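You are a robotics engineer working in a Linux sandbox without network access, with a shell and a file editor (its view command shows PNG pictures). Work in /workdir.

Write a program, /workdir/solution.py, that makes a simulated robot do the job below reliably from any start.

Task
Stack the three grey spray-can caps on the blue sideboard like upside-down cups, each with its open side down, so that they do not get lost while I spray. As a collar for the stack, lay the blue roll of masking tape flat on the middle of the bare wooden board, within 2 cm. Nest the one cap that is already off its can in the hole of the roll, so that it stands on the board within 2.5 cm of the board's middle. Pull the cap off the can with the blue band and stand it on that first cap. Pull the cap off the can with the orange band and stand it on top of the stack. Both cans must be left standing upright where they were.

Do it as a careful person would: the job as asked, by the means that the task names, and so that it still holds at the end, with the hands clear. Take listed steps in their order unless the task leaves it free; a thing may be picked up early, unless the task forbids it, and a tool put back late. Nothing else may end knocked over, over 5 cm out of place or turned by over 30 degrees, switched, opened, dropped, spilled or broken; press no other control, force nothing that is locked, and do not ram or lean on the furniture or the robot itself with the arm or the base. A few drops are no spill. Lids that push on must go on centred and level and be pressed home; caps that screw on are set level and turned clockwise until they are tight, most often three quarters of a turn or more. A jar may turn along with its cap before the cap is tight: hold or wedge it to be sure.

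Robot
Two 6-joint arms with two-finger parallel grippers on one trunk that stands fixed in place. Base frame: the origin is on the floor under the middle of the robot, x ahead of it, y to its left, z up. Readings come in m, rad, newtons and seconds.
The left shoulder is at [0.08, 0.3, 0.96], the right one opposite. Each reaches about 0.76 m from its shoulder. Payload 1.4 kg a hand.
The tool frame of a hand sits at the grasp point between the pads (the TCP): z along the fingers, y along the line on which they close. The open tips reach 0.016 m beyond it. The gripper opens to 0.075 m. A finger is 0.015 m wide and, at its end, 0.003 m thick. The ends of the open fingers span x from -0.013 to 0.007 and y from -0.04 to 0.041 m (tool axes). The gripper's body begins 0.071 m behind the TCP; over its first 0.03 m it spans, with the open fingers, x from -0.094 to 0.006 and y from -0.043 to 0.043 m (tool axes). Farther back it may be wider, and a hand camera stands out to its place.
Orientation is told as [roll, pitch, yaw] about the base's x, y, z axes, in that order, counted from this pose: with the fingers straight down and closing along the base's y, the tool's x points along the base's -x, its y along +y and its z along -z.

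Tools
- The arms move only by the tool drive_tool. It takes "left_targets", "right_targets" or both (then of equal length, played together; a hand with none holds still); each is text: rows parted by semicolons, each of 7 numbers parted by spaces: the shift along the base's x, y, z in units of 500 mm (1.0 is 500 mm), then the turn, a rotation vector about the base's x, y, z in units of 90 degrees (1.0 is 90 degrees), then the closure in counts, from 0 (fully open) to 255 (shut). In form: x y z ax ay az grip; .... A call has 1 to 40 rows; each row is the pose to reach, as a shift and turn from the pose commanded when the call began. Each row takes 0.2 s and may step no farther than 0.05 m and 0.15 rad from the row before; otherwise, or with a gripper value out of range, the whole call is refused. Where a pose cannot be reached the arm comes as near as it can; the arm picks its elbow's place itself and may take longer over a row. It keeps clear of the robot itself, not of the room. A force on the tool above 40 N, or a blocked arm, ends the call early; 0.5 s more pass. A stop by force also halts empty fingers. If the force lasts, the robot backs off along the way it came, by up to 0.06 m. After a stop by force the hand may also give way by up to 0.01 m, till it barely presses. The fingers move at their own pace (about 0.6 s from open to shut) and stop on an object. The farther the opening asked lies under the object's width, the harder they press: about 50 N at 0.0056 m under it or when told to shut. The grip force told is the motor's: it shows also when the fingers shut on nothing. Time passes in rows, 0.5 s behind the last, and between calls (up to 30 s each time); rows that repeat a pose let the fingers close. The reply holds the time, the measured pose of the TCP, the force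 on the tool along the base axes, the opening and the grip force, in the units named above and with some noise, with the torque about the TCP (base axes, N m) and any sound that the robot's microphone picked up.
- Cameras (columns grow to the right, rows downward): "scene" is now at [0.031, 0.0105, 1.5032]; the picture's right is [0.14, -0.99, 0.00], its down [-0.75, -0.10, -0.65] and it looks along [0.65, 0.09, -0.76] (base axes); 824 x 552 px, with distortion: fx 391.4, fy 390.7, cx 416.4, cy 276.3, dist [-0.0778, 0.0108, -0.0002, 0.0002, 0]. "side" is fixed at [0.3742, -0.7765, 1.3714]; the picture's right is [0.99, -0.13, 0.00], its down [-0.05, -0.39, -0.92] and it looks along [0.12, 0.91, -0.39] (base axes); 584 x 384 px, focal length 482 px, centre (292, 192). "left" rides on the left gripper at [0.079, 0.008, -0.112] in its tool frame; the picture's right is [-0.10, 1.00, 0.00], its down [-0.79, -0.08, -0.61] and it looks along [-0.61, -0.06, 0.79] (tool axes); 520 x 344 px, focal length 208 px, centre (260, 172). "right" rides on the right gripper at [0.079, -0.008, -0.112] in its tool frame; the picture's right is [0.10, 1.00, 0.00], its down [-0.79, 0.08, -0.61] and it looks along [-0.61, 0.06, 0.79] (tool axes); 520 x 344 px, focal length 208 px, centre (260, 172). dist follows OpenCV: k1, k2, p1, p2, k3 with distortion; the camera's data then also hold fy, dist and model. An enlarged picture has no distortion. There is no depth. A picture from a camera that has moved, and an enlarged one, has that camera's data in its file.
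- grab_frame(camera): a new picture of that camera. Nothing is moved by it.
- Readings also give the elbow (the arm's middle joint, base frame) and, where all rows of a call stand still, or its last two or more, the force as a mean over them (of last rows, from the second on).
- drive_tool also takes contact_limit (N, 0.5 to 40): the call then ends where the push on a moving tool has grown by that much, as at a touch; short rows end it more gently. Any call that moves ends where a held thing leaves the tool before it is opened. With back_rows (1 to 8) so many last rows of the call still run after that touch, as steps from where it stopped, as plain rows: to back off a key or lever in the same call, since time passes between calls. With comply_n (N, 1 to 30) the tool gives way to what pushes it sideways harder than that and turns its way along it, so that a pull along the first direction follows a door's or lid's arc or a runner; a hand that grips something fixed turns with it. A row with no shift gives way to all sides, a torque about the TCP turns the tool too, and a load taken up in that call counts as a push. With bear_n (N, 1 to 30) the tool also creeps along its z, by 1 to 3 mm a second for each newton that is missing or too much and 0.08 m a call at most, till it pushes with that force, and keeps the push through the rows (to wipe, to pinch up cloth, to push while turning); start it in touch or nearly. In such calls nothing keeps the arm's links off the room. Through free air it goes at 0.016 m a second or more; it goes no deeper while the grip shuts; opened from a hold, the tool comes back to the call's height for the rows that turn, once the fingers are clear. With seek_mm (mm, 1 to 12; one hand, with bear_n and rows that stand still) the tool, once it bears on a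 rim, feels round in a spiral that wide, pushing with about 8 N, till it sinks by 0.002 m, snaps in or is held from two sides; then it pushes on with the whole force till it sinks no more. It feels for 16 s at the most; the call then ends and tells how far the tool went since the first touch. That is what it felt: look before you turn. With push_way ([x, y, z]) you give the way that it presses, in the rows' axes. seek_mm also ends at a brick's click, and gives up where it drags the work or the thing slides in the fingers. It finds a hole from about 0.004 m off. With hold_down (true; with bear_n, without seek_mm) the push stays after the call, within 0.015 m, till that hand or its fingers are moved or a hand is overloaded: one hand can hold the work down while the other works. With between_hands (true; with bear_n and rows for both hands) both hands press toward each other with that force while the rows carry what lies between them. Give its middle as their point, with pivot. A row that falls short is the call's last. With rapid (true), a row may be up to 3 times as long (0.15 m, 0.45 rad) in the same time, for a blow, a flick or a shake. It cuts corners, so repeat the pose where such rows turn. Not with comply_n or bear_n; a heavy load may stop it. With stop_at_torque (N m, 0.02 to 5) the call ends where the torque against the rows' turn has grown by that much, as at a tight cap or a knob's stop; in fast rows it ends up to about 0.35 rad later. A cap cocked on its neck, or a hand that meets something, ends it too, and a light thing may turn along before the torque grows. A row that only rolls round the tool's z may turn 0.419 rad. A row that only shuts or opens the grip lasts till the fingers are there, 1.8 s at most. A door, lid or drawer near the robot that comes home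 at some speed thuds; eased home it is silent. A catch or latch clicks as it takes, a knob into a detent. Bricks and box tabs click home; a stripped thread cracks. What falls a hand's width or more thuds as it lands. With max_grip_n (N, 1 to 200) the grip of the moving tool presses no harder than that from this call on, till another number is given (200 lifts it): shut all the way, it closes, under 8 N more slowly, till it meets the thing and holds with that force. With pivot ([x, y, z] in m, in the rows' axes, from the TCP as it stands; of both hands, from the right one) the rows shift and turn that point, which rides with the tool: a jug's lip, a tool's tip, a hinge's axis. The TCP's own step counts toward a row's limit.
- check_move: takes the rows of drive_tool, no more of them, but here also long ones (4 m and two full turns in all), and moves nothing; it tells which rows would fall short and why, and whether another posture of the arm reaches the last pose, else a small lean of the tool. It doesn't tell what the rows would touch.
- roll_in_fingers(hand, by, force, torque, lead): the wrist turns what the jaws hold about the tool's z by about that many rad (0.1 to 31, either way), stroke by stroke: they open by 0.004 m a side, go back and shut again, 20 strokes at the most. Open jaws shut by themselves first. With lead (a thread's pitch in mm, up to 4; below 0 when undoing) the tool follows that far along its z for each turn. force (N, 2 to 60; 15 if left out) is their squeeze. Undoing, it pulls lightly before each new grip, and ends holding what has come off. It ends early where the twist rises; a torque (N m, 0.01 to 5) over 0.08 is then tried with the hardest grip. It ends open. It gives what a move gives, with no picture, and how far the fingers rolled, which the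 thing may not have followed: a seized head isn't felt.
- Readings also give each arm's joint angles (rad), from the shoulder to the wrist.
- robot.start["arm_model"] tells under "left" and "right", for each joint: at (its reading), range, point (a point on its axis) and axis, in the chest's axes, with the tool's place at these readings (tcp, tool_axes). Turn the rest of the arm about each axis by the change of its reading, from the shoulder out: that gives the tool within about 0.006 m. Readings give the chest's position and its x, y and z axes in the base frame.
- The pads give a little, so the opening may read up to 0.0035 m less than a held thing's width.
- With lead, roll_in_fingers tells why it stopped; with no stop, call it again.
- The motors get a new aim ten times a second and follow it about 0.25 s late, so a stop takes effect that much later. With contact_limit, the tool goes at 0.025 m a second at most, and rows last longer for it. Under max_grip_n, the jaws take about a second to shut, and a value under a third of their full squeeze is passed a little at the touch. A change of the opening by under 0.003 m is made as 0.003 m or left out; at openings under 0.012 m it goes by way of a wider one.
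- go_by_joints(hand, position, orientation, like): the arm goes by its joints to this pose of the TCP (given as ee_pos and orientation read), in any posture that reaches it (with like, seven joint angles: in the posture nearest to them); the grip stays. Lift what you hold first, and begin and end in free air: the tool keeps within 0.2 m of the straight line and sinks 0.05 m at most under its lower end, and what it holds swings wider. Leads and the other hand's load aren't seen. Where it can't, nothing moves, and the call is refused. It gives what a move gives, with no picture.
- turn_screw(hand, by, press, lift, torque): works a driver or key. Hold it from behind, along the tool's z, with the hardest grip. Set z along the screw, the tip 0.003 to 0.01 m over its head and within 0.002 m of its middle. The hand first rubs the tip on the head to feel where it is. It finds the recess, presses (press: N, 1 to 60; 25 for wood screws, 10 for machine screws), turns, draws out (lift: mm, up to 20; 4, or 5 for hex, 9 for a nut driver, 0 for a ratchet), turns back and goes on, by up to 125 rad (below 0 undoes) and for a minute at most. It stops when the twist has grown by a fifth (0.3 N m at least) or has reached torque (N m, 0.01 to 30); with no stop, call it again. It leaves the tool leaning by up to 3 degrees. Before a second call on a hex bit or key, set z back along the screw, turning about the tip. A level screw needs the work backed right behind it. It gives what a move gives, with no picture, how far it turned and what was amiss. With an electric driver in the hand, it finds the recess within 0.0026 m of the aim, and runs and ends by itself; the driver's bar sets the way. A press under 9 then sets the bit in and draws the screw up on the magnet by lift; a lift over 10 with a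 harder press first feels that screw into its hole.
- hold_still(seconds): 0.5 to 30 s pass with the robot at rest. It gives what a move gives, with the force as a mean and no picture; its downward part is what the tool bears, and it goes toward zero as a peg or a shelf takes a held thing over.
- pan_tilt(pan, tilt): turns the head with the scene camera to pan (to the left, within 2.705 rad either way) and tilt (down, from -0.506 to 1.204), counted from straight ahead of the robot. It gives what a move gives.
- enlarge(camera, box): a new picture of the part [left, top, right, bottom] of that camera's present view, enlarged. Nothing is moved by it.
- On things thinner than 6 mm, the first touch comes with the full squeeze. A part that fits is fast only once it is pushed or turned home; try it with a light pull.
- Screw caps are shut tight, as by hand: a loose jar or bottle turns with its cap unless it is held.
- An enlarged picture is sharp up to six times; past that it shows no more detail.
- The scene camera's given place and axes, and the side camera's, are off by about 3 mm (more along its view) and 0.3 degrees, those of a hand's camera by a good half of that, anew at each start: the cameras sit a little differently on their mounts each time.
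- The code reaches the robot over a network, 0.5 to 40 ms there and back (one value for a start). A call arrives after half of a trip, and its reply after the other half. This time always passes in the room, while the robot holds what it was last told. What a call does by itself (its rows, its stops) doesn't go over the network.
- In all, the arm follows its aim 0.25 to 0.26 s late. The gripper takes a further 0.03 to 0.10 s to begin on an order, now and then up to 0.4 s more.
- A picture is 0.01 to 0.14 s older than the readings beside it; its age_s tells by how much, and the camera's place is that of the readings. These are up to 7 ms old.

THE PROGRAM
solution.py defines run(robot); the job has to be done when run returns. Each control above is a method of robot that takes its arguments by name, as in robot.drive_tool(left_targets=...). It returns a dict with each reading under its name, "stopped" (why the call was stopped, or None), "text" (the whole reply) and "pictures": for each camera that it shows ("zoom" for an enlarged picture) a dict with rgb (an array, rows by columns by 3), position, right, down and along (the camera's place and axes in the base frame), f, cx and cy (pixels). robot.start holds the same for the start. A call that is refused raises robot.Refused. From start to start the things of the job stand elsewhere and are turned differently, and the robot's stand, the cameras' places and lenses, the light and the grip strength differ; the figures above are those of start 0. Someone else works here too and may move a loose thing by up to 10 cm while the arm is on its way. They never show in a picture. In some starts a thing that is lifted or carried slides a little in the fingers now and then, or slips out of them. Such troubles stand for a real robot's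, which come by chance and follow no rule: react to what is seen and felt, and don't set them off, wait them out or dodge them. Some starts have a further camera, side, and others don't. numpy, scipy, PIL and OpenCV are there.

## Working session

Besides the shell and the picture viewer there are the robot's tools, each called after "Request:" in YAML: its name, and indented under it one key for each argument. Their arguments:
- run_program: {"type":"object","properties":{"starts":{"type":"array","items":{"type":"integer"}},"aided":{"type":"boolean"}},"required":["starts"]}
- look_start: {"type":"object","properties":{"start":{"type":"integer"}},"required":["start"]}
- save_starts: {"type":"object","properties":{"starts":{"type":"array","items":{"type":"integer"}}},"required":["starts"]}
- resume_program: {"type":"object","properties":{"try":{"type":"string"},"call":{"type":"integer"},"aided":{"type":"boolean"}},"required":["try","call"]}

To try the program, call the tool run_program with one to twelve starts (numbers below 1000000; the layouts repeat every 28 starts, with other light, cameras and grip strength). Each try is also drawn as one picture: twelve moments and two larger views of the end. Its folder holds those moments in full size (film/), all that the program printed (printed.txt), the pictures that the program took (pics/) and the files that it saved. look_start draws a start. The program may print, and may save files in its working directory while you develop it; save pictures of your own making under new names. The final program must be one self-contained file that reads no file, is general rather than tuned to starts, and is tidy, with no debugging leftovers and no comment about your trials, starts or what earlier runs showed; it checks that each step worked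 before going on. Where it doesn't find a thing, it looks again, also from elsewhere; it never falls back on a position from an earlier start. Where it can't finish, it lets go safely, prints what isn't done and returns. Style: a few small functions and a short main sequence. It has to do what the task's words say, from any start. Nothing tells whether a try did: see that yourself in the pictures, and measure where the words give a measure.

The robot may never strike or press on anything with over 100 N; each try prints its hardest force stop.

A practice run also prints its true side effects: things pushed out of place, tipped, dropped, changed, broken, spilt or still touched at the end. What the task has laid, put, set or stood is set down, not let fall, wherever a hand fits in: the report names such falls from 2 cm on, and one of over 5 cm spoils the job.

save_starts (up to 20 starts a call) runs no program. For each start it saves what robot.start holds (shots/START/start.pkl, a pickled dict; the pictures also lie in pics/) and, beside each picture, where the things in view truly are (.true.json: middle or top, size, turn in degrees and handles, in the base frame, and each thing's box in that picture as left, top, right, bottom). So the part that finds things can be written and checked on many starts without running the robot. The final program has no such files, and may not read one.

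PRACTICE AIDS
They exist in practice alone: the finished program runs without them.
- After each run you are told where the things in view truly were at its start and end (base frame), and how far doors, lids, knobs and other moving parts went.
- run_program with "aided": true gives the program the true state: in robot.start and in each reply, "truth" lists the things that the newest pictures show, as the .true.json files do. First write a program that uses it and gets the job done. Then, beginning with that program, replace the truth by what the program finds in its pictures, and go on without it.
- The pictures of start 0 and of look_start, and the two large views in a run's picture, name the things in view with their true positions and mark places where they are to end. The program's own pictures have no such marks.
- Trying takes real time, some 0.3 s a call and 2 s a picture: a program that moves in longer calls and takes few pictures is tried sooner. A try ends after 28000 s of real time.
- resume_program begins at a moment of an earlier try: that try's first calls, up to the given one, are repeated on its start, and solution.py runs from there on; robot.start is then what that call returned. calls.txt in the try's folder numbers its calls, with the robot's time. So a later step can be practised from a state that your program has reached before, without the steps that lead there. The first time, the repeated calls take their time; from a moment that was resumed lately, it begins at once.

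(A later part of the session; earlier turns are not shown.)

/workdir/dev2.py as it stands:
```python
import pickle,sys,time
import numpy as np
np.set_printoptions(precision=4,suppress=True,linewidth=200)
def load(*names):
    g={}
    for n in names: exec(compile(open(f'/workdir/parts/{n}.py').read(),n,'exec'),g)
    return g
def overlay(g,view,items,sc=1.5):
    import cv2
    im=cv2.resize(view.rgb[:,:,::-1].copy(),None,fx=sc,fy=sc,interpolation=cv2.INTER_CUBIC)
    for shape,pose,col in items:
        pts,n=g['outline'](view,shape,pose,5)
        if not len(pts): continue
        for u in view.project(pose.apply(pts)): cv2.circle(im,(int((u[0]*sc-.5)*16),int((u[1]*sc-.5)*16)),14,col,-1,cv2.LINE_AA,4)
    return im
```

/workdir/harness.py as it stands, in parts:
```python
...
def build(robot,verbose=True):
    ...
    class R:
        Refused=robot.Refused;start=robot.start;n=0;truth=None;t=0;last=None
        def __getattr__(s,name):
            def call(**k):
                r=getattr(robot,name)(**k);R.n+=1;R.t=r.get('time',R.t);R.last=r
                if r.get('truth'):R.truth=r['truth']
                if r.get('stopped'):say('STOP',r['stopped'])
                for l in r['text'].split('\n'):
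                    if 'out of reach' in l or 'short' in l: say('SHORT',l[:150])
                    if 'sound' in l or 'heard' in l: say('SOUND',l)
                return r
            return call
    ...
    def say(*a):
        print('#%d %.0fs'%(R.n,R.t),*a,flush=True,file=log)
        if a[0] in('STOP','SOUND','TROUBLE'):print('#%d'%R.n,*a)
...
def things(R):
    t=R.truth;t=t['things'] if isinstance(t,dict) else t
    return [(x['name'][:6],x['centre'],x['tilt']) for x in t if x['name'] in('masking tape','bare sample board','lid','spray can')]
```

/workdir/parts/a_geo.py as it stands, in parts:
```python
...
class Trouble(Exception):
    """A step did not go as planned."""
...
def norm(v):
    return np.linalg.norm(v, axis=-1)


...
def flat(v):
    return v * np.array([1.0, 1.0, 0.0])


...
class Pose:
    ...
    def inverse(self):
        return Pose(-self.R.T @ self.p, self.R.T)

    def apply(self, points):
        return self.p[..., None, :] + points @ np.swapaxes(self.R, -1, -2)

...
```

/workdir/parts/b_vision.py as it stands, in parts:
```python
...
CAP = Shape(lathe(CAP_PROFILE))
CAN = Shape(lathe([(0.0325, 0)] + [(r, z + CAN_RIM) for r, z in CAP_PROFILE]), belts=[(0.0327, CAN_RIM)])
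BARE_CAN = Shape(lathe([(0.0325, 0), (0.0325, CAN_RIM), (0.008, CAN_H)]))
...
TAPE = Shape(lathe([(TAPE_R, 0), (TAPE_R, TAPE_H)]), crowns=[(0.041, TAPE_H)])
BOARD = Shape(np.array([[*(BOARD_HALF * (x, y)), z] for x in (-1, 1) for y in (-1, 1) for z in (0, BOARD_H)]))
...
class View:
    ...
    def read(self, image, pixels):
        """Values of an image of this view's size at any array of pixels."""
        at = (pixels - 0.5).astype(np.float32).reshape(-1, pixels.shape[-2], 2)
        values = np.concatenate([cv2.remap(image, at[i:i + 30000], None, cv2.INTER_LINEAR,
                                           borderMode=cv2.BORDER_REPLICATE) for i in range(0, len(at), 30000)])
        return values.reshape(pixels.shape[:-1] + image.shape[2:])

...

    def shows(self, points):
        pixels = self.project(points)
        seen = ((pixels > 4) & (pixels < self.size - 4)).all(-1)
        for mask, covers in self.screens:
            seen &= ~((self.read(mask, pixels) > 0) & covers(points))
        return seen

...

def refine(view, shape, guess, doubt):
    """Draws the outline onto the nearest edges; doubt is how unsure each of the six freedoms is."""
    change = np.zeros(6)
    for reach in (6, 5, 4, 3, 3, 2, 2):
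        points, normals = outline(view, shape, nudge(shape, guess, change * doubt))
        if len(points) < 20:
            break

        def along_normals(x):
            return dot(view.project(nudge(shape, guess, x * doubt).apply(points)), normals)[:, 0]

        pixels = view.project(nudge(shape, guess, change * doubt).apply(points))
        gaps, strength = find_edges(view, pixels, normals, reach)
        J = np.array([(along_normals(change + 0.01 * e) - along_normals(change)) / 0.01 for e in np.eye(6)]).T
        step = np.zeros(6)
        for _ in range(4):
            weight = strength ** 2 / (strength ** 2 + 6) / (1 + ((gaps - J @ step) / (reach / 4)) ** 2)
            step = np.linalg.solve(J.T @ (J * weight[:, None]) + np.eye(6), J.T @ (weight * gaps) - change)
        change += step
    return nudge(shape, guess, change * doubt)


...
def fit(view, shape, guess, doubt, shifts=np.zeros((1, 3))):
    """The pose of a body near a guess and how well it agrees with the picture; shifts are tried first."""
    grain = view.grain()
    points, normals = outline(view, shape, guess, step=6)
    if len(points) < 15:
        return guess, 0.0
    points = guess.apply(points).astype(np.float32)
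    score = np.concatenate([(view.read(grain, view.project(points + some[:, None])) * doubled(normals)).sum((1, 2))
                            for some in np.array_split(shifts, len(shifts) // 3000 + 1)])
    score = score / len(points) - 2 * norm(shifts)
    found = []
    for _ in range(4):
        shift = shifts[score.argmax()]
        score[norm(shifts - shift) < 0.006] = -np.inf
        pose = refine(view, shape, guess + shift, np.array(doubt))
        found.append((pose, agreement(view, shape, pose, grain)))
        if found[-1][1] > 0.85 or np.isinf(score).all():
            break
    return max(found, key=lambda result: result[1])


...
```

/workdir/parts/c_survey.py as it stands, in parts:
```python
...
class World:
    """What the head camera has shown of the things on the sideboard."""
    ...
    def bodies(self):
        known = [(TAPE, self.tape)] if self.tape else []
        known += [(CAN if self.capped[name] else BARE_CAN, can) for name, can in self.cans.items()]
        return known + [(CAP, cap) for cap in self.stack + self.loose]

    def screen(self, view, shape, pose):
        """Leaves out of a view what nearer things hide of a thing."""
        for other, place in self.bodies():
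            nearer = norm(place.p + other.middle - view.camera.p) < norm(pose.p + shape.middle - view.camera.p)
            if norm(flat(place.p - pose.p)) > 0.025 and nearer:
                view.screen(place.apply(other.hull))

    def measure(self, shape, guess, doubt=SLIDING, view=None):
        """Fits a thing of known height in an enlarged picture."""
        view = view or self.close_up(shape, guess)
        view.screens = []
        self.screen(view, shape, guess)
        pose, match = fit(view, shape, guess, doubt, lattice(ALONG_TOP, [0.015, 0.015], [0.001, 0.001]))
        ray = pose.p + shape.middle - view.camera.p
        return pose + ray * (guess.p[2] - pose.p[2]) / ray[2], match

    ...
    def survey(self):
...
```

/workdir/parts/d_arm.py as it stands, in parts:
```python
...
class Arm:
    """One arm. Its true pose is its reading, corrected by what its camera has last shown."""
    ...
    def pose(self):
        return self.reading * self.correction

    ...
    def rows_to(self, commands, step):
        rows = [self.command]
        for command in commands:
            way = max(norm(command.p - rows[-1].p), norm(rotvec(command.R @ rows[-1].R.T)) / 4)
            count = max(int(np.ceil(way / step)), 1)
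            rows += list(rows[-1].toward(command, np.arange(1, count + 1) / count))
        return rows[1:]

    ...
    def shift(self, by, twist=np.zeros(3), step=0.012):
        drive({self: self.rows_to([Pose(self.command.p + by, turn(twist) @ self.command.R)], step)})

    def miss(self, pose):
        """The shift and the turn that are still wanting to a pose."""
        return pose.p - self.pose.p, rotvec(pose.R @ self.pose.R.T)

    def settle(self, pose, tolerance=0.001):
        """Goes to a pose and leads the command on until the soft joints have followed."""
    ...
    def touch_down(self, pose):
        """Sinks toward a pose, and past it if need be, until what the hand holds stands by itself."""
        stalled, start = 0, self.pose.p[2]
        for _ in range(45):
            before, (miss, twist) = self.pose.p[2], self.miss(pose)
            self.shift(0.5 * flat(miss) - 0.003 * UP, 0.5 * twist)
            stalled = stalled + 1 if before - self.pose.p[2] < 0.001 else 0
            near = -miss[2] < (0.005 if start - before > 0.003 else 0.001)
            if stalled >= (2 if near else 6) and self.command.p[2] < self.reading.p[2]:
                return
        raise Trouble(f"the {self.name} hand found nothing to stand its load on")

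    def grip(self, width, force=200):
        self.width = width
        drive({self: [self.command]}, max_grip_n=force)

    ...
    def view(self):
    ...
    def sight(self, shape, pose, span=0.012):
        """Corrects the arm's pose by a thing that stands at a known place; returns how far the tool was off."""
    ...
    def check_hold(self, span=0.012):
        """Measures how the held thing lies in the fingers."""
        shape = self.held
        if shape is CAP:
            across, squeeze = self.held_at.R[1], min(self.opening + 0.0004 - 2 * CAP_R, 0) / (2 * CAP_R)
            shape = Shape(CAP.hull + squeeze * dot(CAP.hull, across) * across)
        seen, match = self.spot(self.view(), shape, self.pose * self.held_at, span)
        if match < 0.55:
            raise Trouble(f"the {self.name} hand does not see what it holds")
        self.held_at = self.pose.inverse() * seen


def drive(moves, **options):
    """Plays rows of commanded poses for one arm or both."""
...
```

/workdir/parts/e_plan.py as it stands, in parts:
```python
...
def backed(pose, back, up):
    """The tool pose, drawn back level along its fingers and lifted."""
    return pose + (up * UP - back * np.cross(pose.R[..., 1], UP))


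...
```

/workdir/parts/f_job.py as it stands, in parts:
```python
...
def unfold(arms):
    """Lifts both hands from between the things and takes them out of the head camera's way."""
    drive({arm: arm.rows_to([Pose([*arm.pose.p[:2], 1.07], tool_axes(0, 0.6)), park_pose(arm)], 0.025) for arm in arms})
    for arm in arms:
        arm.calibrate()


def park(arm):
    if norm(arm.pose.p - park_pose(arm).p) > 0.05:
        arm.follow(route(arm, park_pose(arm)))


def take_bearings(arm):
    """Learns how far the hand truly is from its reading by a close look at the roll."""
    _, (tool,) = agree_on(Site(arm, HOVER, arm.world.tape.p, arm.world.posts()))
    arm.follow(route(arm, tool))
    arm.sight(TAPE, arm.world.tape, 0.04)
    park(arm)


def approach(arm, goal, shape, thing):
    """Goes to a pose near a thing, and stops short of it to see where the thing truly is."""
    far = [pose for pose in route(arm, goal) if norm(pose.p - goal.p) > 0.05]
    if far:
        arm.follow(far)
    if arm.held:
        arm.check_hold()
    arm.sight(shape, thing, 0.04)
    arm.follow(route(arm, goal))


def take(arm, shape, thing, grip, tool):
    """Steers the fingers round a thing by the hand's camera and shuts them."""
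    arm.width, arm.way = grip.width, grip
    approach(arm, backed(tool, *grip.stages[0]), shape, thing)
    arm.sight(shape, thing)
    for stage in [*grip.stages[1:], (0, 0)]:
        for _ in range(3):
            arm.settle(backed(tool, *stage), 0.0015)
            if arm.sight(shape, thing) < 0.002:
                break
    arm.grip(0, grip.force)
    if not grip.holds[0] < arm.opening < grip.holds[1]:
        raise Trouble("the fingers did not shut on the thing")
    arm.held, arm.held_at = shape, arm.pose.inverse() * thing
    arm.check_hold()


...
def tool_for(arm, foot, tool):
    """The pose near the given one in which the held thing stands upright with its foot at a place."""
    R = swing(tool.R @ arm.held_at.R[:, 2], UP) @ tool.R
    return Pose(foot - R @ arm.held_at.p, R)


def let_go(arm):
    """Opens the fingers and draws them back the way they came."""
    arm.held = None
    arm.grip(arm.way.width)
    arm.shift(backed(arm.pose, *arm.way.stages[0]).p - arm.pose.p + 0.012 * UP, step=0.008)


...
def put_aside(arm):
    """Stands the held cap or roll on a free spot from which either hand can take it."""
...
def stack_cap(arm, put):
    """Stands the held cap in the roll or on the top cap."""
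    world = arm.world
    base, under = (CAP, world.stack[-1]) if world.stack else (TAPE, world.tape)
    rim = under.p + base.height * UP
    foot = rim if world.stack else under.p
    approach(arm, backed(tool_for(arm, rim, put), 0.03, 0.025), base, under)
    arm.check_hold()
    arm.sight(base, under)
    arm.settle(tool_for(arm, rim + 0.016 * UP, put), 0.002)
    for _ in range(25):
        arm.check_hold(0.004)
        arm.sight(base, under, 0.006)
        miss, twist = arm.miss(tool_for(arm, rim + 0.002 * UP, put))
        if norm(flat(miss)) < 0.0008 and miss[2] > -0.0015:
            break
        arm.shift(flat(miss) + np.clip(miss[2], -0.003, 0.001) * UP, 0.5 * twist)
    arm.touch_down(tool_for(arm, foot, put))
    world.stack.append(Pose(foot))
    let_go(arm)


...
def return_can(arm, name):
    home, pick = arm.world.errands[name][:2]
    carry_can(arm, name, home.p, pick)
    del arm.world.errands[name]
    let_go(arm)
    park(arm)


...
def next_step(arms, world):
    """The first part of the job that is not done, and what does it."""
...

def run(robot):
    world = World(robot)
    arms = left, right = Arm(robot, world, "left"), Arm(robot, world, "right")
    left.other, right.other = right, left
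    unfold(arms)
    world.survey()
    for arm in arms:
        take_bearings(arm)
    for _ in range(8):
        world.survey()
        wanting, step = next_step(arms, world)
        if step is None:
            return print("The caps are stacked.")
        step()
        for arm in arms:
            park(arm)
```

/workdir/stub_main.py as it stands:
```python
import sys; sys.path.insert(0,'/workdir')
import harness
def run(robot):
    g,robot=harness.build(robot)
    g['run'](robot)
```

```bash
cd /workdir && python3 - <<'E'
p='parts/b_vision.py';s=open(p).read()
s=s.replace('''def refine(view, shape, guess, doubt):
    """Draws the outline onto the nearest edges; doubt is how unsure each of the six freedoms is."""
    change = np.zeros(6)
''','''def refine(view, shape, guess, doubt, shift):
    """Draws the shifted outline onto the nearest edges; doubt is how unsure each of the six freedoms is."""
    change = np.r_[shift, 0, 0, 0] / doubt
''').replace("refine(view, shape, guess + shift, np.array(doubt))","refine(view, shape, guess, np.array(doubt), shift)")
open(p,'w').write(s)

p='parts/c_survey.py';s=open(p).read()
a=s.index('    def screen(');b=s.index('    def measure(')
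s=s[:a]+'''    def screen(self, view, shape, pose):
        """Leaves out of a view what other things hide of a thing."""
        for other, place in self.bodies():
            if shape is BOARD or norm(flat(place.p - pose.p)) > 0.025 or (other is TAPE) != (shape is TAPE):
                view.screen_by(other, place)

'''+s[b:]
open(p,'w').write(s)
p='parts/b_vision.py';s=open(p).read()
s=s.replace('''    def shows(self''','''    def screen_by(self, shape, pose):
        """Notes an upright round thing, which hides what lies in it or beyond it."""
        def covers(points):
            inside = (norm(flat(points - pose.p)) < shape.radius) & (points[:, 2] < pose.p[2] + shape.height - 0.002)
            return inside | (norm(flat(points - self.camera.p)) > norm(flat(pose.p - self.camera.p)))

        if (pose.p + shape.middle - self.camera.p) @ self.camera.R[:, 2] > 0.04:
            self.screen(pose.apply(shape.hull), covers)

    def shows(self''')
open(p,'w').write(s)

p='parts/d_arm.py';s=open(p).read()
a=s.index('        stalled, start = 0');b=s.index('        raise Trouble(f"the {self.name} hand found nothing')
s=s[:a]+'''        stalled, start, rest = 0, self.pose.p[2], None
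        for _ in range(45):
            before, (miss, twist) = self.pose.p[2], self.miss(pose)
            self.shift(0.5 * flat(miss) - 0.003 * UP, 0.5 * twist)
            stalled = stalled + 1 if before - self.pose.p[2] < 0.001 else 0
            if not (stalled and rest):
                rest = self.command if self.command.p[2] < self.reading.p[2] else None
            near = -miss[2] < (0.005 if start - before > 0.003 else 0.001)
            if rest and stalled >= (2 if near else 6):
                return drive({self: self.rows_to([rest], 0.012)})
'''+s[b:]
s=s.replace('''        self.held_at = self.pose.inverse() * seen
''','''        seen = self.pose.inverse() * seen
        if shape.height > 2 * CAP_H:
            seen = seen + (self.held_at.p @ self.held_at.R[:, 2] - seen.p @ seen.R[:, 2]) * seen.R[:, 2]
        self.held_at = seen
''')
open(p,'w').write(s)

p='parts/f_job.py';s=open(p).read()
a=s.index('    arm.check_hold()\n    arm.sight(base, under)\n');b=s.index('    arm.touch_down(tool_for(arm, foot, put))')
s=s[:a]+'''    arm.check_hold()
    arm.sight(base, under)
    for gap in [0.014] if world.stack else [0.014, 0.006]:
        for _ in range(4):
            arm.settle(tool_for(arm, rim + gap * UP, put), 0.0012)
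            arm.check_hold()
            arm.sight(base, under)
            if norm(arm.miss(tool_for(arm, rim + gap * UP, put))[0]) < 0.002:
                break
'''+s[b:]
s=s.replace('''    arm.width, arm.way = grip.width, grip
    approach(arm, backed(tool, *grip.stages[0]), shape, thing)
''','''    arm.width = grip.width
    approach(arm, backed(tool, *grip.stages[0]), shape, thing)
    arm.way = grip
''')
s=s.replace('''    arm.held = None
    arm.grip(arm.way.width)
    arm.shift(backed(arm.pose, *arm.way.stages[0]).p - arm.pose.p + 0.012 * UP, step=0.008)
''','''    grip, arm.held, arm.way = arm.way, None, None
    arm.grip(grip.width)
    raised = arm.reading + 0.008 * UP
    drive({arm: arm.rows_to([raised, backed(raised, *grip.stages[0])], 0.008)})
''')
a=s.index('def run(robot)')
s=s[:a]+'''def free_hands(arms, world):
    """Puts down whatever the hands still hold and takes them clear."""
    for arm in arms:
        lost = arm.held and arm.opening < arm.way.holds[0]
        on_can = arm.held is CAP and arm.other.held is CAN
        if arm.way and (lost or on_can or not arm.held):
            let_go(arm)
    for arm, name in zip(arms, ("blue", "orange")):
        if arm.held in (CAN, BARE_CAN):
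            if not arm.other.held:
                park(arm.other)
            return_can(arm, name)
    for arm in arms:
        if arm.held:
            put_aside(arm)
        park(arm)


def run(robot):
    world = World(robot)
    arms = left, right = Arm(robot, world, "left"), Arm(robot, world, "right")
    left.other, right.other = right, left
    unfold(arms)
    world.survey()
    for arm in arms:
        take_bearings(arm)
    for _ in range(9):
        try:
            free_hands(arms, world)
            world.survey()
            wanting, step = next_step(arms, world)
            if step is None:
                return print("The caps are stacked.")
            step()
        except Trouble as trouble:
            say("TROUBLE", trouble)
'''
open(p,'w').write(s)
p='harness.py';s=open(p).read()
s=s.replace("                if r.get('truth'):R.truth=r['truth']\n","""                if r.get('truth'):
                    R.truth=r['truth'];T=things(R)
                    if T!=R.seen:
                        new=[t for t in T if t not in R.known];R.known+=new;R.seen=T
                        if new:say('    T',*new)
""").replace("truth=None;t=0","truth=None;seen=None;known=[];t=0")
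open(p,'w').write(s)
E
cp stub_main.py solution.py
```

```text
(no output)
```

Request:
run_program:
  starts: [0,1,2]
  aided: true

```text
start 0: the program ran to its end; ended at 200 s after 233 calls; force stops 0; side effects: none; picture: runs/017_start0/film.png
truly, at the start (base frame, m): masking tape middle [0.41, 0.242, 0.812], turned -73.0 degrees; bare sample board middle [0.649, -0.065, 0.809], turned -98.0 degrees; lid middle [0.44, -0.03, 0.826], turned 90.0 degrees; spray can middle [0.568, 0.252, 0.889], turned -36.0 degrees; lid middle [0.568, 0.252, 0.973], turned -36.0 degrees; spray can middle [0.551, -0.222, 0.889], turned 77.0 degrees; lid middle [0.551, -0.222, 0.973], turned 77.0 degrees; dial middle [0.45, 0.45, 0.848], turned to 0.0 degrees (shut 0.0, open 355.0); kitchen timer middle [0.45, 0.45, 0.817], turned 90.0 degrees; kitchen scale middle [0.64, 0.4, 0.809], turned 90.0 degrees; hand vacuum middle [0.52, -0.521, 0.876], turned 100.0 degrees; top sideboard drawer middle [0.474, -0.15, 0.63], slid to 0.0 (shut 0.0, open 0.308)
truly, at the end (base frame, m): masking tape middle [0.657, -0.063, 0.83], turned -112.0 degrees; bare sample board middle [0.649, -0.065, 0.809], turned -98.0 degrees; lid middle [0.658, -0.061, 0.844], turned 76.0 degrees; spray can middle [0.568, 0.252, 0.889], turned -36.0 degrees; lid middle [0.568, 0.252, 0.973], turned -36.0 degrees; spray can middle [0.551, -0.222, 0.889], turned 77.0 degrees; lid middle [0.551, -0.222, 0.973], turned 77.0 degrees; hand vacuum power button middle [0.506, -0.442, 0.952], slid to -0.0 (shut 0.0, open 0.002); dial middle [0.45, 0.45, 0.848], turned to 0.0 degrees (shut 0.0, open 355.0); kitchen timer middle [0.45, 0.45, 0.817], turned 90.0 degrees; hand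 vacuum middle [0.52, -0.521, 0.876], turned 100.0 degrees; kitchen scale middle [0.64, 0.4, 0.809], turned 90.0 degrees
truly, parts that move: dial turns from 0 (shut) to 355 (open) degrees: 0 at the start, 0 to 0 on the way, 0 at the end; top sideboard drawer slides from 0 (shut) to 308 (open) mm: 0 at the start, 0 to 0 on the way, 0 at the end; hand vacuum power button slides from 0 (shut) to 2 (open) mm: -0 at the start, -0 to -0 on the way, -0 at the end; kitchen scale tare button slides from 0 (shut) to 2 (open) mm: -0 at the start, -0 to -0 on the way, -0 at the end; left sideboard door turns from 0 (shut) to 108 (open) degrees: 0 at the start, 0 to 0 on the way, 0 at the end
#167 TROUBLE the cap was not found
#178 TROUBLE the cap was not found
#189 TROUBLE the cap was not found
#200 TROUBLE the cap was not found
#211 TROUBLE the cap was not found
#222 TROUBLE the cap was not found
#233 TROUBLE the cap was not found

start 1: the program ran to its end; ended at 186 s after 215 calls; force stops 0; side effects: none; picture: runs/017_start1/film.png
truly, at the start (base frame, m): masking tape middle [0.478, 0.012, 0.812], turned 6.0 degrees; bare sample board middle [0.647, -0.116, 0.809], turned 74.0 degrees; lid middle [0.46, -0.139, 0.826], turned 90.0 degrees; spray can middle [0.595, 0.091, 0.889], turned -15.0 degrees; lid middle [0.595, 0.091, 0.973], turned -15.0 degrees; spray can middle [0.432, -0.238, 0.889], turned 40.0 degrees; lid middle [0.432, -0.238, 0.973], turned 40.0 degrees; dial middle [0.47, 0.341, 0.848], turned to 0.0 degrees (shut 0.0, open 355.0); kitchen timer middle [0.47, 0.341, 0.817], turned 90.0 degrees; kitchen scale middle [0.66, 0.291, 0.809], turned 90.0 degrees; hand vacuum power button middle [0.556, -0.442, 0.952],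 slid to -0.0 (shut 0.0, open 0.002); top sideboard drawer middle [0.524, -0.15, 0.63], slid to 0.0 (shut 0.0, open 0.308); hand vacuum middle [0.57, -0.521, 0.876], turned 100.0 degrees; kitchen scale tare button middle [0.746, 0.346, 0.819], slid to -0.0 (shut 0.0, open 0.002)
truly, at the end (base frame, m): masking tape middle [0.652, -0.114, 0.83], turned 16.0 degrees; bare sample board middle [0.647, -0.116, 0.809], turned 74.0 degrees; lid middle [0.654, -0.112, 0.844], turned 136.0 degrees; spray can middle [0.595, 0.091, 0.889], turned -15.0 degrees; lid middle [0.595, 0.091, 0.973], turned -15.0 degrees; spray can middle [0.432, -0.238, 0.889], turned 40.0 degrees; lid middle [0.432, -0.238, 0.973], turned 40.0 degrees; hand vacuum power button middle [0.556, -0.442, 0.952], slid to -0.0 (shut 0.0, open 0.002); dial middle [0.47, 0.341, 0.848], turned to 0.0 degrees (shut 0.0, open 355.0); kitchen timer middle [0.47, 0.341, 0.817], turned 90.0 degrees; hand vacuum middle [0.57, -0.521, 0.876], turned 100.0 degrees
truly, parts that move: dial turns from 0 (shut) to 355 (open) degrees: 0 at the start, 0 to 0 on the way, 0 at the end; hand vacuum power button slides from 0 (shut) to 2 (open) mm: -0 at the start, -0 to -0 on the way, -0 at the end; top sideboard drawer slides from 0 (shut) to 308 (open) mm: 0 at the start, 0 to 0 on the way, 0 at the end; kitchen scale tare button slides from 0 (shut) to 2 (open) mm: -0 at the start, -0 to -0 on the way, -0 at the end
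#149 TROUBLE the cap was not found
#160 TROUBLE the cap was not found
#171 TROUBLE the cap was not found
#182 TROUBLE the cap was not found
#193 TROUBLE the cap was not found
#204 TROUBLE the cap was not found
#215 TROUBLE the cap was not found

start 2: the program ran to its end; ended at 181 s after 212 calls; force stops 0; side effects: none; picture: runs/017_start2/film.png
truly, at the start (base frame, m): masking tape middle [0.393, 0.141, 0.812], turned -116.0 degrees; bare sample board middle [0.625, -0.028, 0.809], turned -175.0 degrees; lid middle [0.456, -0.03, 0.826], turned 90.0 degrees; spray can middle [0.542, 0.22, 0.889], turned 155.0 degrees; lid middle [0.542, 0.22, 0.973], turned 155.0 degrees; spray can middle [0.402, -0.178, 0.889], turned 166.0 degrees; lid middle [0.402, -0.178, 0.973], turned 166.0 degrees; dial middle [0.466, 0.45, 0.848], turned to 0.0 degrees (shut 0.0, open 355.0); kitchen timer middle [0.466, 0.45, 0.817], turned 90.0 degrees; hand vacuum power button middle [0.506, -0.442, 0.952], slid to -0.0 (shut 0.0, open 0.002); hand vacuum middle [0.52, -0.521, 0.876], turned 100.0 degrees; kitchen scale middle [0.656, 0.4, 0.809], turned 90.0 degrees; top sideboard drawer middle [0.474, -0.15, 0.63], slid to 0.0 (shut 0.0, open 0.308); kitchen scale tare button middle [0.742, 0.455, 0.819], slid to -0.0 (shut 0.0, open 0.002)
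truly, at the end (base frame, m): masking tape middle [0.63, -0.028, 0.83], turned -146.0 degrees; bare sample board middle [0.625, -0.028, 0.809], turned -175.0 degrees; lid middle [0.631, -0.03, 0.844], turned 99.0 degrees; spray can middle [0.542, 0.22, 0.889], turned 155.0 degrees; lid middle [0.542, 0.22, 0.973], turned 155.0 degrees; spray can middle [0.402, -0.178, 0.889], turned 166.0 degrees; lid middle [0.402, -0.178, 0.973], turned 166.0 degrees; hand vacuum power button middle [0.506, -0.442, 0.952], slid to -0.0 (shut 0.0, open 0.002); dial middle [0.466, 0.45, 0.848], turned to 0.0 degrees (shut 0.0, open 355.0); kitchen timer middle [0.466, 0.45, 0.817], turned 90.0 degrees; hand vacuum middle [0.52, -0.521, 0.876], turned 100.0 degrees; kitchen scale middle [0.656, 0.4, 0.809], turned 90.0 degrees
truly, parts that move: dial turns from 0 (shut) to 355 (open) degrees: 0 at the start, 0 to 0 on the way, 0 at the end; hand vacuum power button slides from 0 (shut) to 2 (open) mm: -0 at the start, -0 to -0 on the way, -0 at the end; top sideboard drawer slides from 0 (shut) to 308 (open) mm: 0 at the start, 0 to 0 on the way, 0 at the end; kitchen scale tare button slides from 0 (shut) to 2 (open) mm: -0 at the start, -0 to -0 on the way, -0 at the end; left sideboard door turns from 0 (shut) to 108 (open) degrees: 0 at the start, 0 to 0 on the way, 0 at the end
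#146 TROUBLE the cap was not found
#157 TROUBLE the cap was not found
#168 TROUBLE the cap was not found
#179 TROUBLE the cap was not found
#190 TROUBLE the cap was not found
#201 TROUBLE the cap was not found
#212 TROUBLE the cap was not found
```

```bash
cd /workdir; ls; wc -l parts/*.py harness.py; cat parts/a_geo.py parts/b_vision.py
```

```text
__pycache__
camerr.pkl
dev.py
dev2.py
geo0.py
harness.py
kin.py
lib_truth.py
mont.py
parts
pics
runs
shots
solution.py
start0
stub_main.py
t1.py
t10.py
t11.py
t12.py
t12b.py
t13.py
t2.py
t3.py
t4.py
t5.py
t6.py
t7.py
t8.py
t9.py
vis0.py
   91 parts/a_geo.py
  198 parts/b_vision.py
  196 parts/c_survey.py
  213 parts/d_arm.py
  109 parts/e_plan.py
  297 parts/f_job.py
   82 harness.py
 1186 total
import cv2
import numpy as np
from scipy.spatial.transform import Rotation

UP = np.array([0.0, 0.0, 1.0])
TABLE = 0.80
CAP_R, CAP_H = 0.033, 0.0512
CAN_RIM, CAN_H = 0.1474, 0.179
TAPE_R, HOLE_R, TAPE_H = 0.056, 0.038, 0.025
BOARD_HALF, BOARD_H = np.array([0.095, 0.065]), 0.018
OPEN = 0.075


class Trouble(Exception):
    """A step did not go as planned."""


# ---------------------------------------------------------------- geometry

def norm(v):
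    return np.linalg.norm(v, axis=-1)


def unit(v):
    return v / np.maximum(norm(v), 1e-9)[..., None]


def dot(a, b):
    return (a * b).sum(-1, keepdims=True)


def flat(v):
    return v * np.array([1.0, 1.0, 0.0])


def turn(rotvec):
    return Rotation.from_rotvec(rotvec).as_matrix()


def rotvec(matrix):
    return Rotation.from_matrix(matrix).as_rotvec()


def swing(a, b):
    """The least turn that takes the direction a to b."""
    axis = np.cross(a, b)
    return turn(unit(axis) * np.arctan2(norm(axis), a @ b))


def tool_axes(yaw, tilt):
    """Tool axes (columns): fingers close level, point along yaw, raised from straight down by tilt."""
    yaw, tilt = np.broadcast_arrays(yaw, tilt)
    c, s, ct, st = np.cos(yaw), np.sin(yaw), np.cos(tilt), np.sin(tilt)
    return np.stack([np.stack([-c * ct, -s * ct, -st], -1), np.stack([-s, c, 0 * c], -1),
                     np.stack([c * st, s * st, -ct], -1)], -1)


class Pose:
    """A place and three axes; the arrays may hold many poses."""

    def __init__(self, p, R=np.eye(3)):
        self.p, self.R = np.asarray(p, float), R

    def __mul__(self, other):
        return Pose(self.p + (self.R @ other.p[..., None])[..., 0], self.R @ other.R)

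    def __add__(self, shift):
        return Pose(self.p + shift, self.R)

    def __getitem__(self, i):
        return Pose(self.p[i], self.R[i])

    def inverse(self):
        return Pose(-self.R.T @ self.p, self.R.T)

    def apply(self, points):
        return self.p[..., None, :] + points @ np.swapaxes(self.R, -1, -2)

    def toward(self, other, shares):
        shares = np.asarray(shares)[:, None]
        return Pose(self.p + shares * (other.p - self.p), turn(shares * rotvec(other.R @ self.R.T)) @ self.R)


def ring(radius, height, n=72):
    a = np.arange(n) * 2 * np.pi / n
    return np.c_[radius * np.cos(a), radius * np.sin(a), np.full(n, height)]


def lathe(profile):
    return np.vstack([ring(radius, height) for radius, height in profile])


# ---------------------------------------------------------------- seeing

class Shape:
    """A convex body over its foot, with circles round its side (belts) and on its top (crowns), or a set of wires."""

    def __init__(self, hull, belts=(), crowns=(), below=np.inf, wires=()):
        self.hull, self.belts, self.crowns, self.below, self.wires = hull, belts, crowns, below, wires
        self.radius, self.height = norm(hull[:, :2]).max(), hull[:, 2].max()
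        self.middle = self.height / 2 * UP


CAP_PROFILE = [(0.0327, 0)] + [(0.0276 + 0.0046 * np.cos(a), CAP_H - 0.0046 * (1 - np.sin(a)))
                               for a in np.radians([0, 30, 60, 90])]
CAP = Shape(lathe(CAP_PROFILE))
CAN = Shape(lathe([(0.0325, 0)] + [(r, z + CAN_RIM) for r, z in CAP_PROFILE]), belts=[(0.0327, CAN_RIM)])
BARE_CAN = Shape(lathe([(0.0325, 0), (0.0325, CAN_RIM), (0.008, CAN_H)]))
CAN_BODY = Shape(CAN.hull, below=CAN_RIM - 0.004)
TAPE = Shape(lathe([(TAPE_R, 0), (TAPE_R, TAPE_H)]), crowns=[(0.041, TAPE_H)])
BOARD = Shape(np.array([[*(BOARD_HALF * (x, y)), z] for x in (-1, 1) for y in (-1, 1) for z in (0, BOARD_H)]))
FINGER_EDGES = [[(-0.0371, 0, -0.03), (-0.0135, 0, 0.006)], [(0.0075, 0.0019, 0.013), (0.0075, 0.0053, -0.006)],
                [(0.0075, 0.0077, -0.016), (0.0075, 0.0178, -0.04)]]
FINGER_WIRES = [np.add(edge, [0, OPEN / 2, 0]) * [1, way, 1] for edge in FINGER_EDGES for way in (-1, 1)]
FINGERS = Shape(np.vstack(FINGER_WIRES), wires=FINGER_WIRES)


class View:
    """A picture with its camera; moved is a known correction of the camera's place."""

    def __init__(self, reply, moved=Pose([0, 0, 0])):
        picture, = reply["pictures"].values()
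        axes = np.array([picture["right"], picture["down"], picture["along"]], float).T
        self.camera = moved * Pose(picture["position"], axes)
        self.f = np.array([picture["f"], picture.get("fy", picture["f"])])
        self.centre = np.array([picture["cx"], picture["cy"]])
        self.dist = picture.get("dist", np.zeros(5))
        self.rgb = np.asarray(picture["rgb"])
        self.size = np.array(self.rgb.shape[1::-1])
        lab = cv2.cvtColor(self.rgb.astype(np.float32) / 255, cv2.COLOR_RGB2Lab)
        self.lab = cv2.GaussianBlur(lab * np.float32([1, 2, 2]), (0, 0), 1.0)
        self.screens = []

    def project(self, points):
        d = (points - self.camera.p) @ self.camera.R
        q = np.clip(d[..., :2] / np.maximum(d[..., 2:], 0.01), -4, 4)
        r2 = np.minimum(dot(q, q), 2.5)
        return q * (1 + self.dist[0] * r2 + self.dist[1] * r2 ** 2) * self.f + self.centre

    def read(self, image, pixels):
        """Values of an image of this view's size at any array of pixels."""
        at = (pixels - 0.5).astype(np.float32).reshape(-1, pixels.shape[-2], 2)
        values = np.concatenate([cv2.remap(image, at[i:i + 30000], None, cv2.INTER_LINEAR,
                                           borderMode=cv2.BORDER_REPLICATE) for i in range(0, len(at), 30000)])
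        return values.reshape(pixels.shape[:-1] + image.shape[2:])

    def silhouette(self, points, grow=2):
        mask = np.zeros(self.rgb.shape[:2], np.uint8)
        cv2.fillConvexPoly(mask, cv2.convexHull(self.project(points).astype(np.int32)), 1)
        return cv2.dilate(mask, np.ones((2 * grow + 1,) * 2, np.uint8))

    def screen(self, points, covers=lambda behind: True):
        """Notes a convex body that hides what lies behind it."""
        self.screens.append((self.silhouette(points), covers))

    def screen_by(self, shape, pose):
        """Notes an upright round thing, which hides what lies in it or beyond it."""
        def covers(points):
            inside = (norm(flat(points - pose.p)) < shape.radius) & (points[:, 2] < pose.p[2] + shape.height - 0.002)
            return inside | (norm(flat(points - self.camera.p)) > norm(flat(pose.p - self.camera.p)))

        if (pose.p + shape.middle - self.camera.p) @ self.camera.R[:, 2] > 0.04:
            self.screen(pose.apply(shape.hull), covers)

    def shows(self, points):
        pixels = self.project(points)
        seen = ((pixels > 4) & (pixels < self.size - 4)).all(-1)
        for mask, covers in self.screens:
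            seen &= ~((self.read(mask, pixels) > 0) & covers(points))
        return seen

    def grain(self):
        """The direction of edges as cosine and sine of twice the angle; short where there is no edge."""
        gx, gy = (cv2.Sobel(self.lab, -1, *order) / 8 for order in ((1, 0), (0, 1)))
        xx, yy, xy = (cv2.GaussianBlur((a * b).sum(2), (0, 0), 0.8) for a, b in ((gx, gx), (gy, gy), (gx, gy)))
        return np.dstack([xx - yy, 2 * xy]) / (xx + yy + 1.0)[..., None]


def resample(view, pose, loop, step):
    """Evenly spaced points on a closed line of a body, with the line's normals in the picture."""
    loop = np.vstack([loop, loop[:1]])
    pixels = view.project(pose.apply(loop))
    length = np.r_[0, np.cumsum(norm(np.diff(pixels, axis=0)) + 1e-9)]
    at = np.arange(step / 2, length[-1], step)
    i = np.searchsorted(length, at) - 1
    depth = np.maximum((pose.apply(loop) - view.camera.p) @ view.camera.R[:, 2], 0.01)
    a, b = (length[i + 1] - at) / depth[i], (at - length[i]) / depth[i + 1]
    points = (a[:, None] * loop[i] + b[:, None] * loop[i + 1]) / (a + b)[:, None]
    return points, unit(pixels[i + 1] - pixels[i])[:, ::-1] * [1, -1]


def outline(view, shape, pose, step=3):
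    """The points of a body at which the view should show an edge, and the edge's normals."""
    eye = pose.inverse().apply(view.camera.p[None])[0]
    order = cv2.convexHull(view.project(pose.apply(shape.hull)).astype(np.float32), returnPoints=False)[:, 0]
    parts = [resample(view, pose, loop, step) for loop in shape.wires or [shape.hull[order]]]
    parts += [resample(view, pose, ring(r, z), step) for r, z in shape.crowns if eye[2] > z + 0.01]
    for r, z in shape.belts:
        points, normals = resample(view, pose, ring(r, z), step)
        near = points[:, :2] @ eye[:2] > 1.5 * r * r
        parts.append((points[near], normals[near]))
    points, normals = (np.vstack(part) for part in zip(*parts))
    seen = view.shows(pose.apply(points)) & (points[:, 2] < shape.below)
    return points[seen], normals[seen]


def doubled(normals):
    return np.c_[normals[:, 0] ** 2 - normals[:, 1] ** 2, 2 * normals[:, 0] * normals[:, 1]]


def find_edges(view, pixels, normals, reach):
    """How far along each normal the best edge lies, and how strong it is."""
    s = np.arange(-reach - 1, reach + 1.01, 0.5)
    colours = view.read(view.lab, pixels[:, None] + s[:, None] * normals[:, None])
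    slope, s = norm(colours[:, 4:] - colours[:, :-4]), s[2:-2]
    peak = np.zeros_like(slope)
    peak[:, 1:-1] = (slope[:, 1:-1] >= slope[:, :-2]) & (slope[:, 1:-1] >= slope[:, 2:])
    worth = peak * slope / (slope + 4) * np.exp(-(s / reach) ** 2)
    k, i = np.clip(worth.argmax(1), 1, len(s) - 2), np.arange(len(pixels))
    a, b, c = slope[i, k - 1], slope[i, k], slope[i, k + 1]
    return s[k] + 0.25 * np.clip((a - c) / np.minimum(a - 2 * b + c, -1e-6), -2, 2), b * peak[i, k]


def nudge(shape, pose, change):
    """The pose after a shift and a turn about the body's middle."""
    R = turn(change[3:]) @ pose.R
    return Pose(pose.p + change[:3] + (pose.R - R) @ shape.middle, R)


def refine(view, shape, guess, doubt, shift):
    """Draws the shifted outline onto the nearest edges; doubt is how unsure each of the six freedoms is."""
    change = np.r_[shift, 0, 0, 0] / doubt
    for reach in (6, 5, 4, 3, 3, 2, 2):
        points, normals = outline(view, shape, nudge(shape, guess, change * doubt))
        if len(points) < 20:
            break

        def along_normals(x):
            return dot(view.project(nudge(shape, guess, x * doubt).apply(points)), normals)[:, 0]

        pixels = view.project(nudge(shape, guess, change * doubt).apply(points))
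        gaps, strength = find_edges(view, pixels, normals, reach)
        J = np.array([(along_normals(change + 0.01 * e) - along_normals(change)) / 0.01 for e in np.eye(6)]).T
        step = np.zeros(6)
        for _ in range(4):
            weight = strength ** 2 / (strength ** 2 + 6) / (1 + ((gaps - J @ step) / (reach / 4)) ** 2)
            step = np.linalg.solve(J.T @ (J * weight[:, None]) + np.eye(6), J.T @ (weight * gaps) - change)
        change += step
    return nudge(shape, guess, change * doubt)


def agreement(view, shape, pose, grain):
    """The share of the outline that lies on edges of the right direction."""
    points, normals = outline(view, shape, pose)
    if len(points) < 30:
        return 0.0
    pixels = view.project(pose.apply(points))
    gaps, strength = find_edges(view, pixels, normals, 3)
    parallel = dot(view.read(grain, pixels), doubled(normals))[:, 0]
    return np.mean((abs(gaps) < 1.2) & (strength > 1.5) & (parallel > 0.25))


def fit(view, shape, guess, doubt, shifts=np.zeros((1, 3))):
    """The pose of a body near a guess and how well it agrees with the picture; shifts are tried first."""
    grain = view.grain()
    points, normals = outline(view, shape, guess, step=6)
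    if len(points) < 15:
        return guess, 0.0
    points = guess.apply(points).astype(np.float32)
    score = np.concatenate([(view.read(grain, view.project(points + some[:, None])) * doubled(normals)).sum((1, 2))
                            for some in np.array_split(shifts, len(shifts) // 3000 + 1)])
    score = score / len(points) - 2 * norm(shifts)
    found = []
    for _ in range(4):
        shift = shifts[score.argmax()]
        score[norm(shifts - shift) < 0.006] = -np.inf
        pose = refine(view, shape, guess, np.array(doubt), shift)
        found.append((pose, agreement(view, shape, pose, grain)))
        if found[-1][1] > 0.85 or np.isinf(score).all():
            break
    return max(found, key=lambda result: result[1])


def lattice(axes, spans, steps):
    """Shifts within a span each way along the given axes."""
    grid = np.meshgrid(*[np.arange(-round(span / step), round(span / step) + 1) * step
                         for span, step in zip(spans, steps)])
    return np.stack(grid, -1).reshape(-1, len(spans)) @ np.array(axes, float)
```

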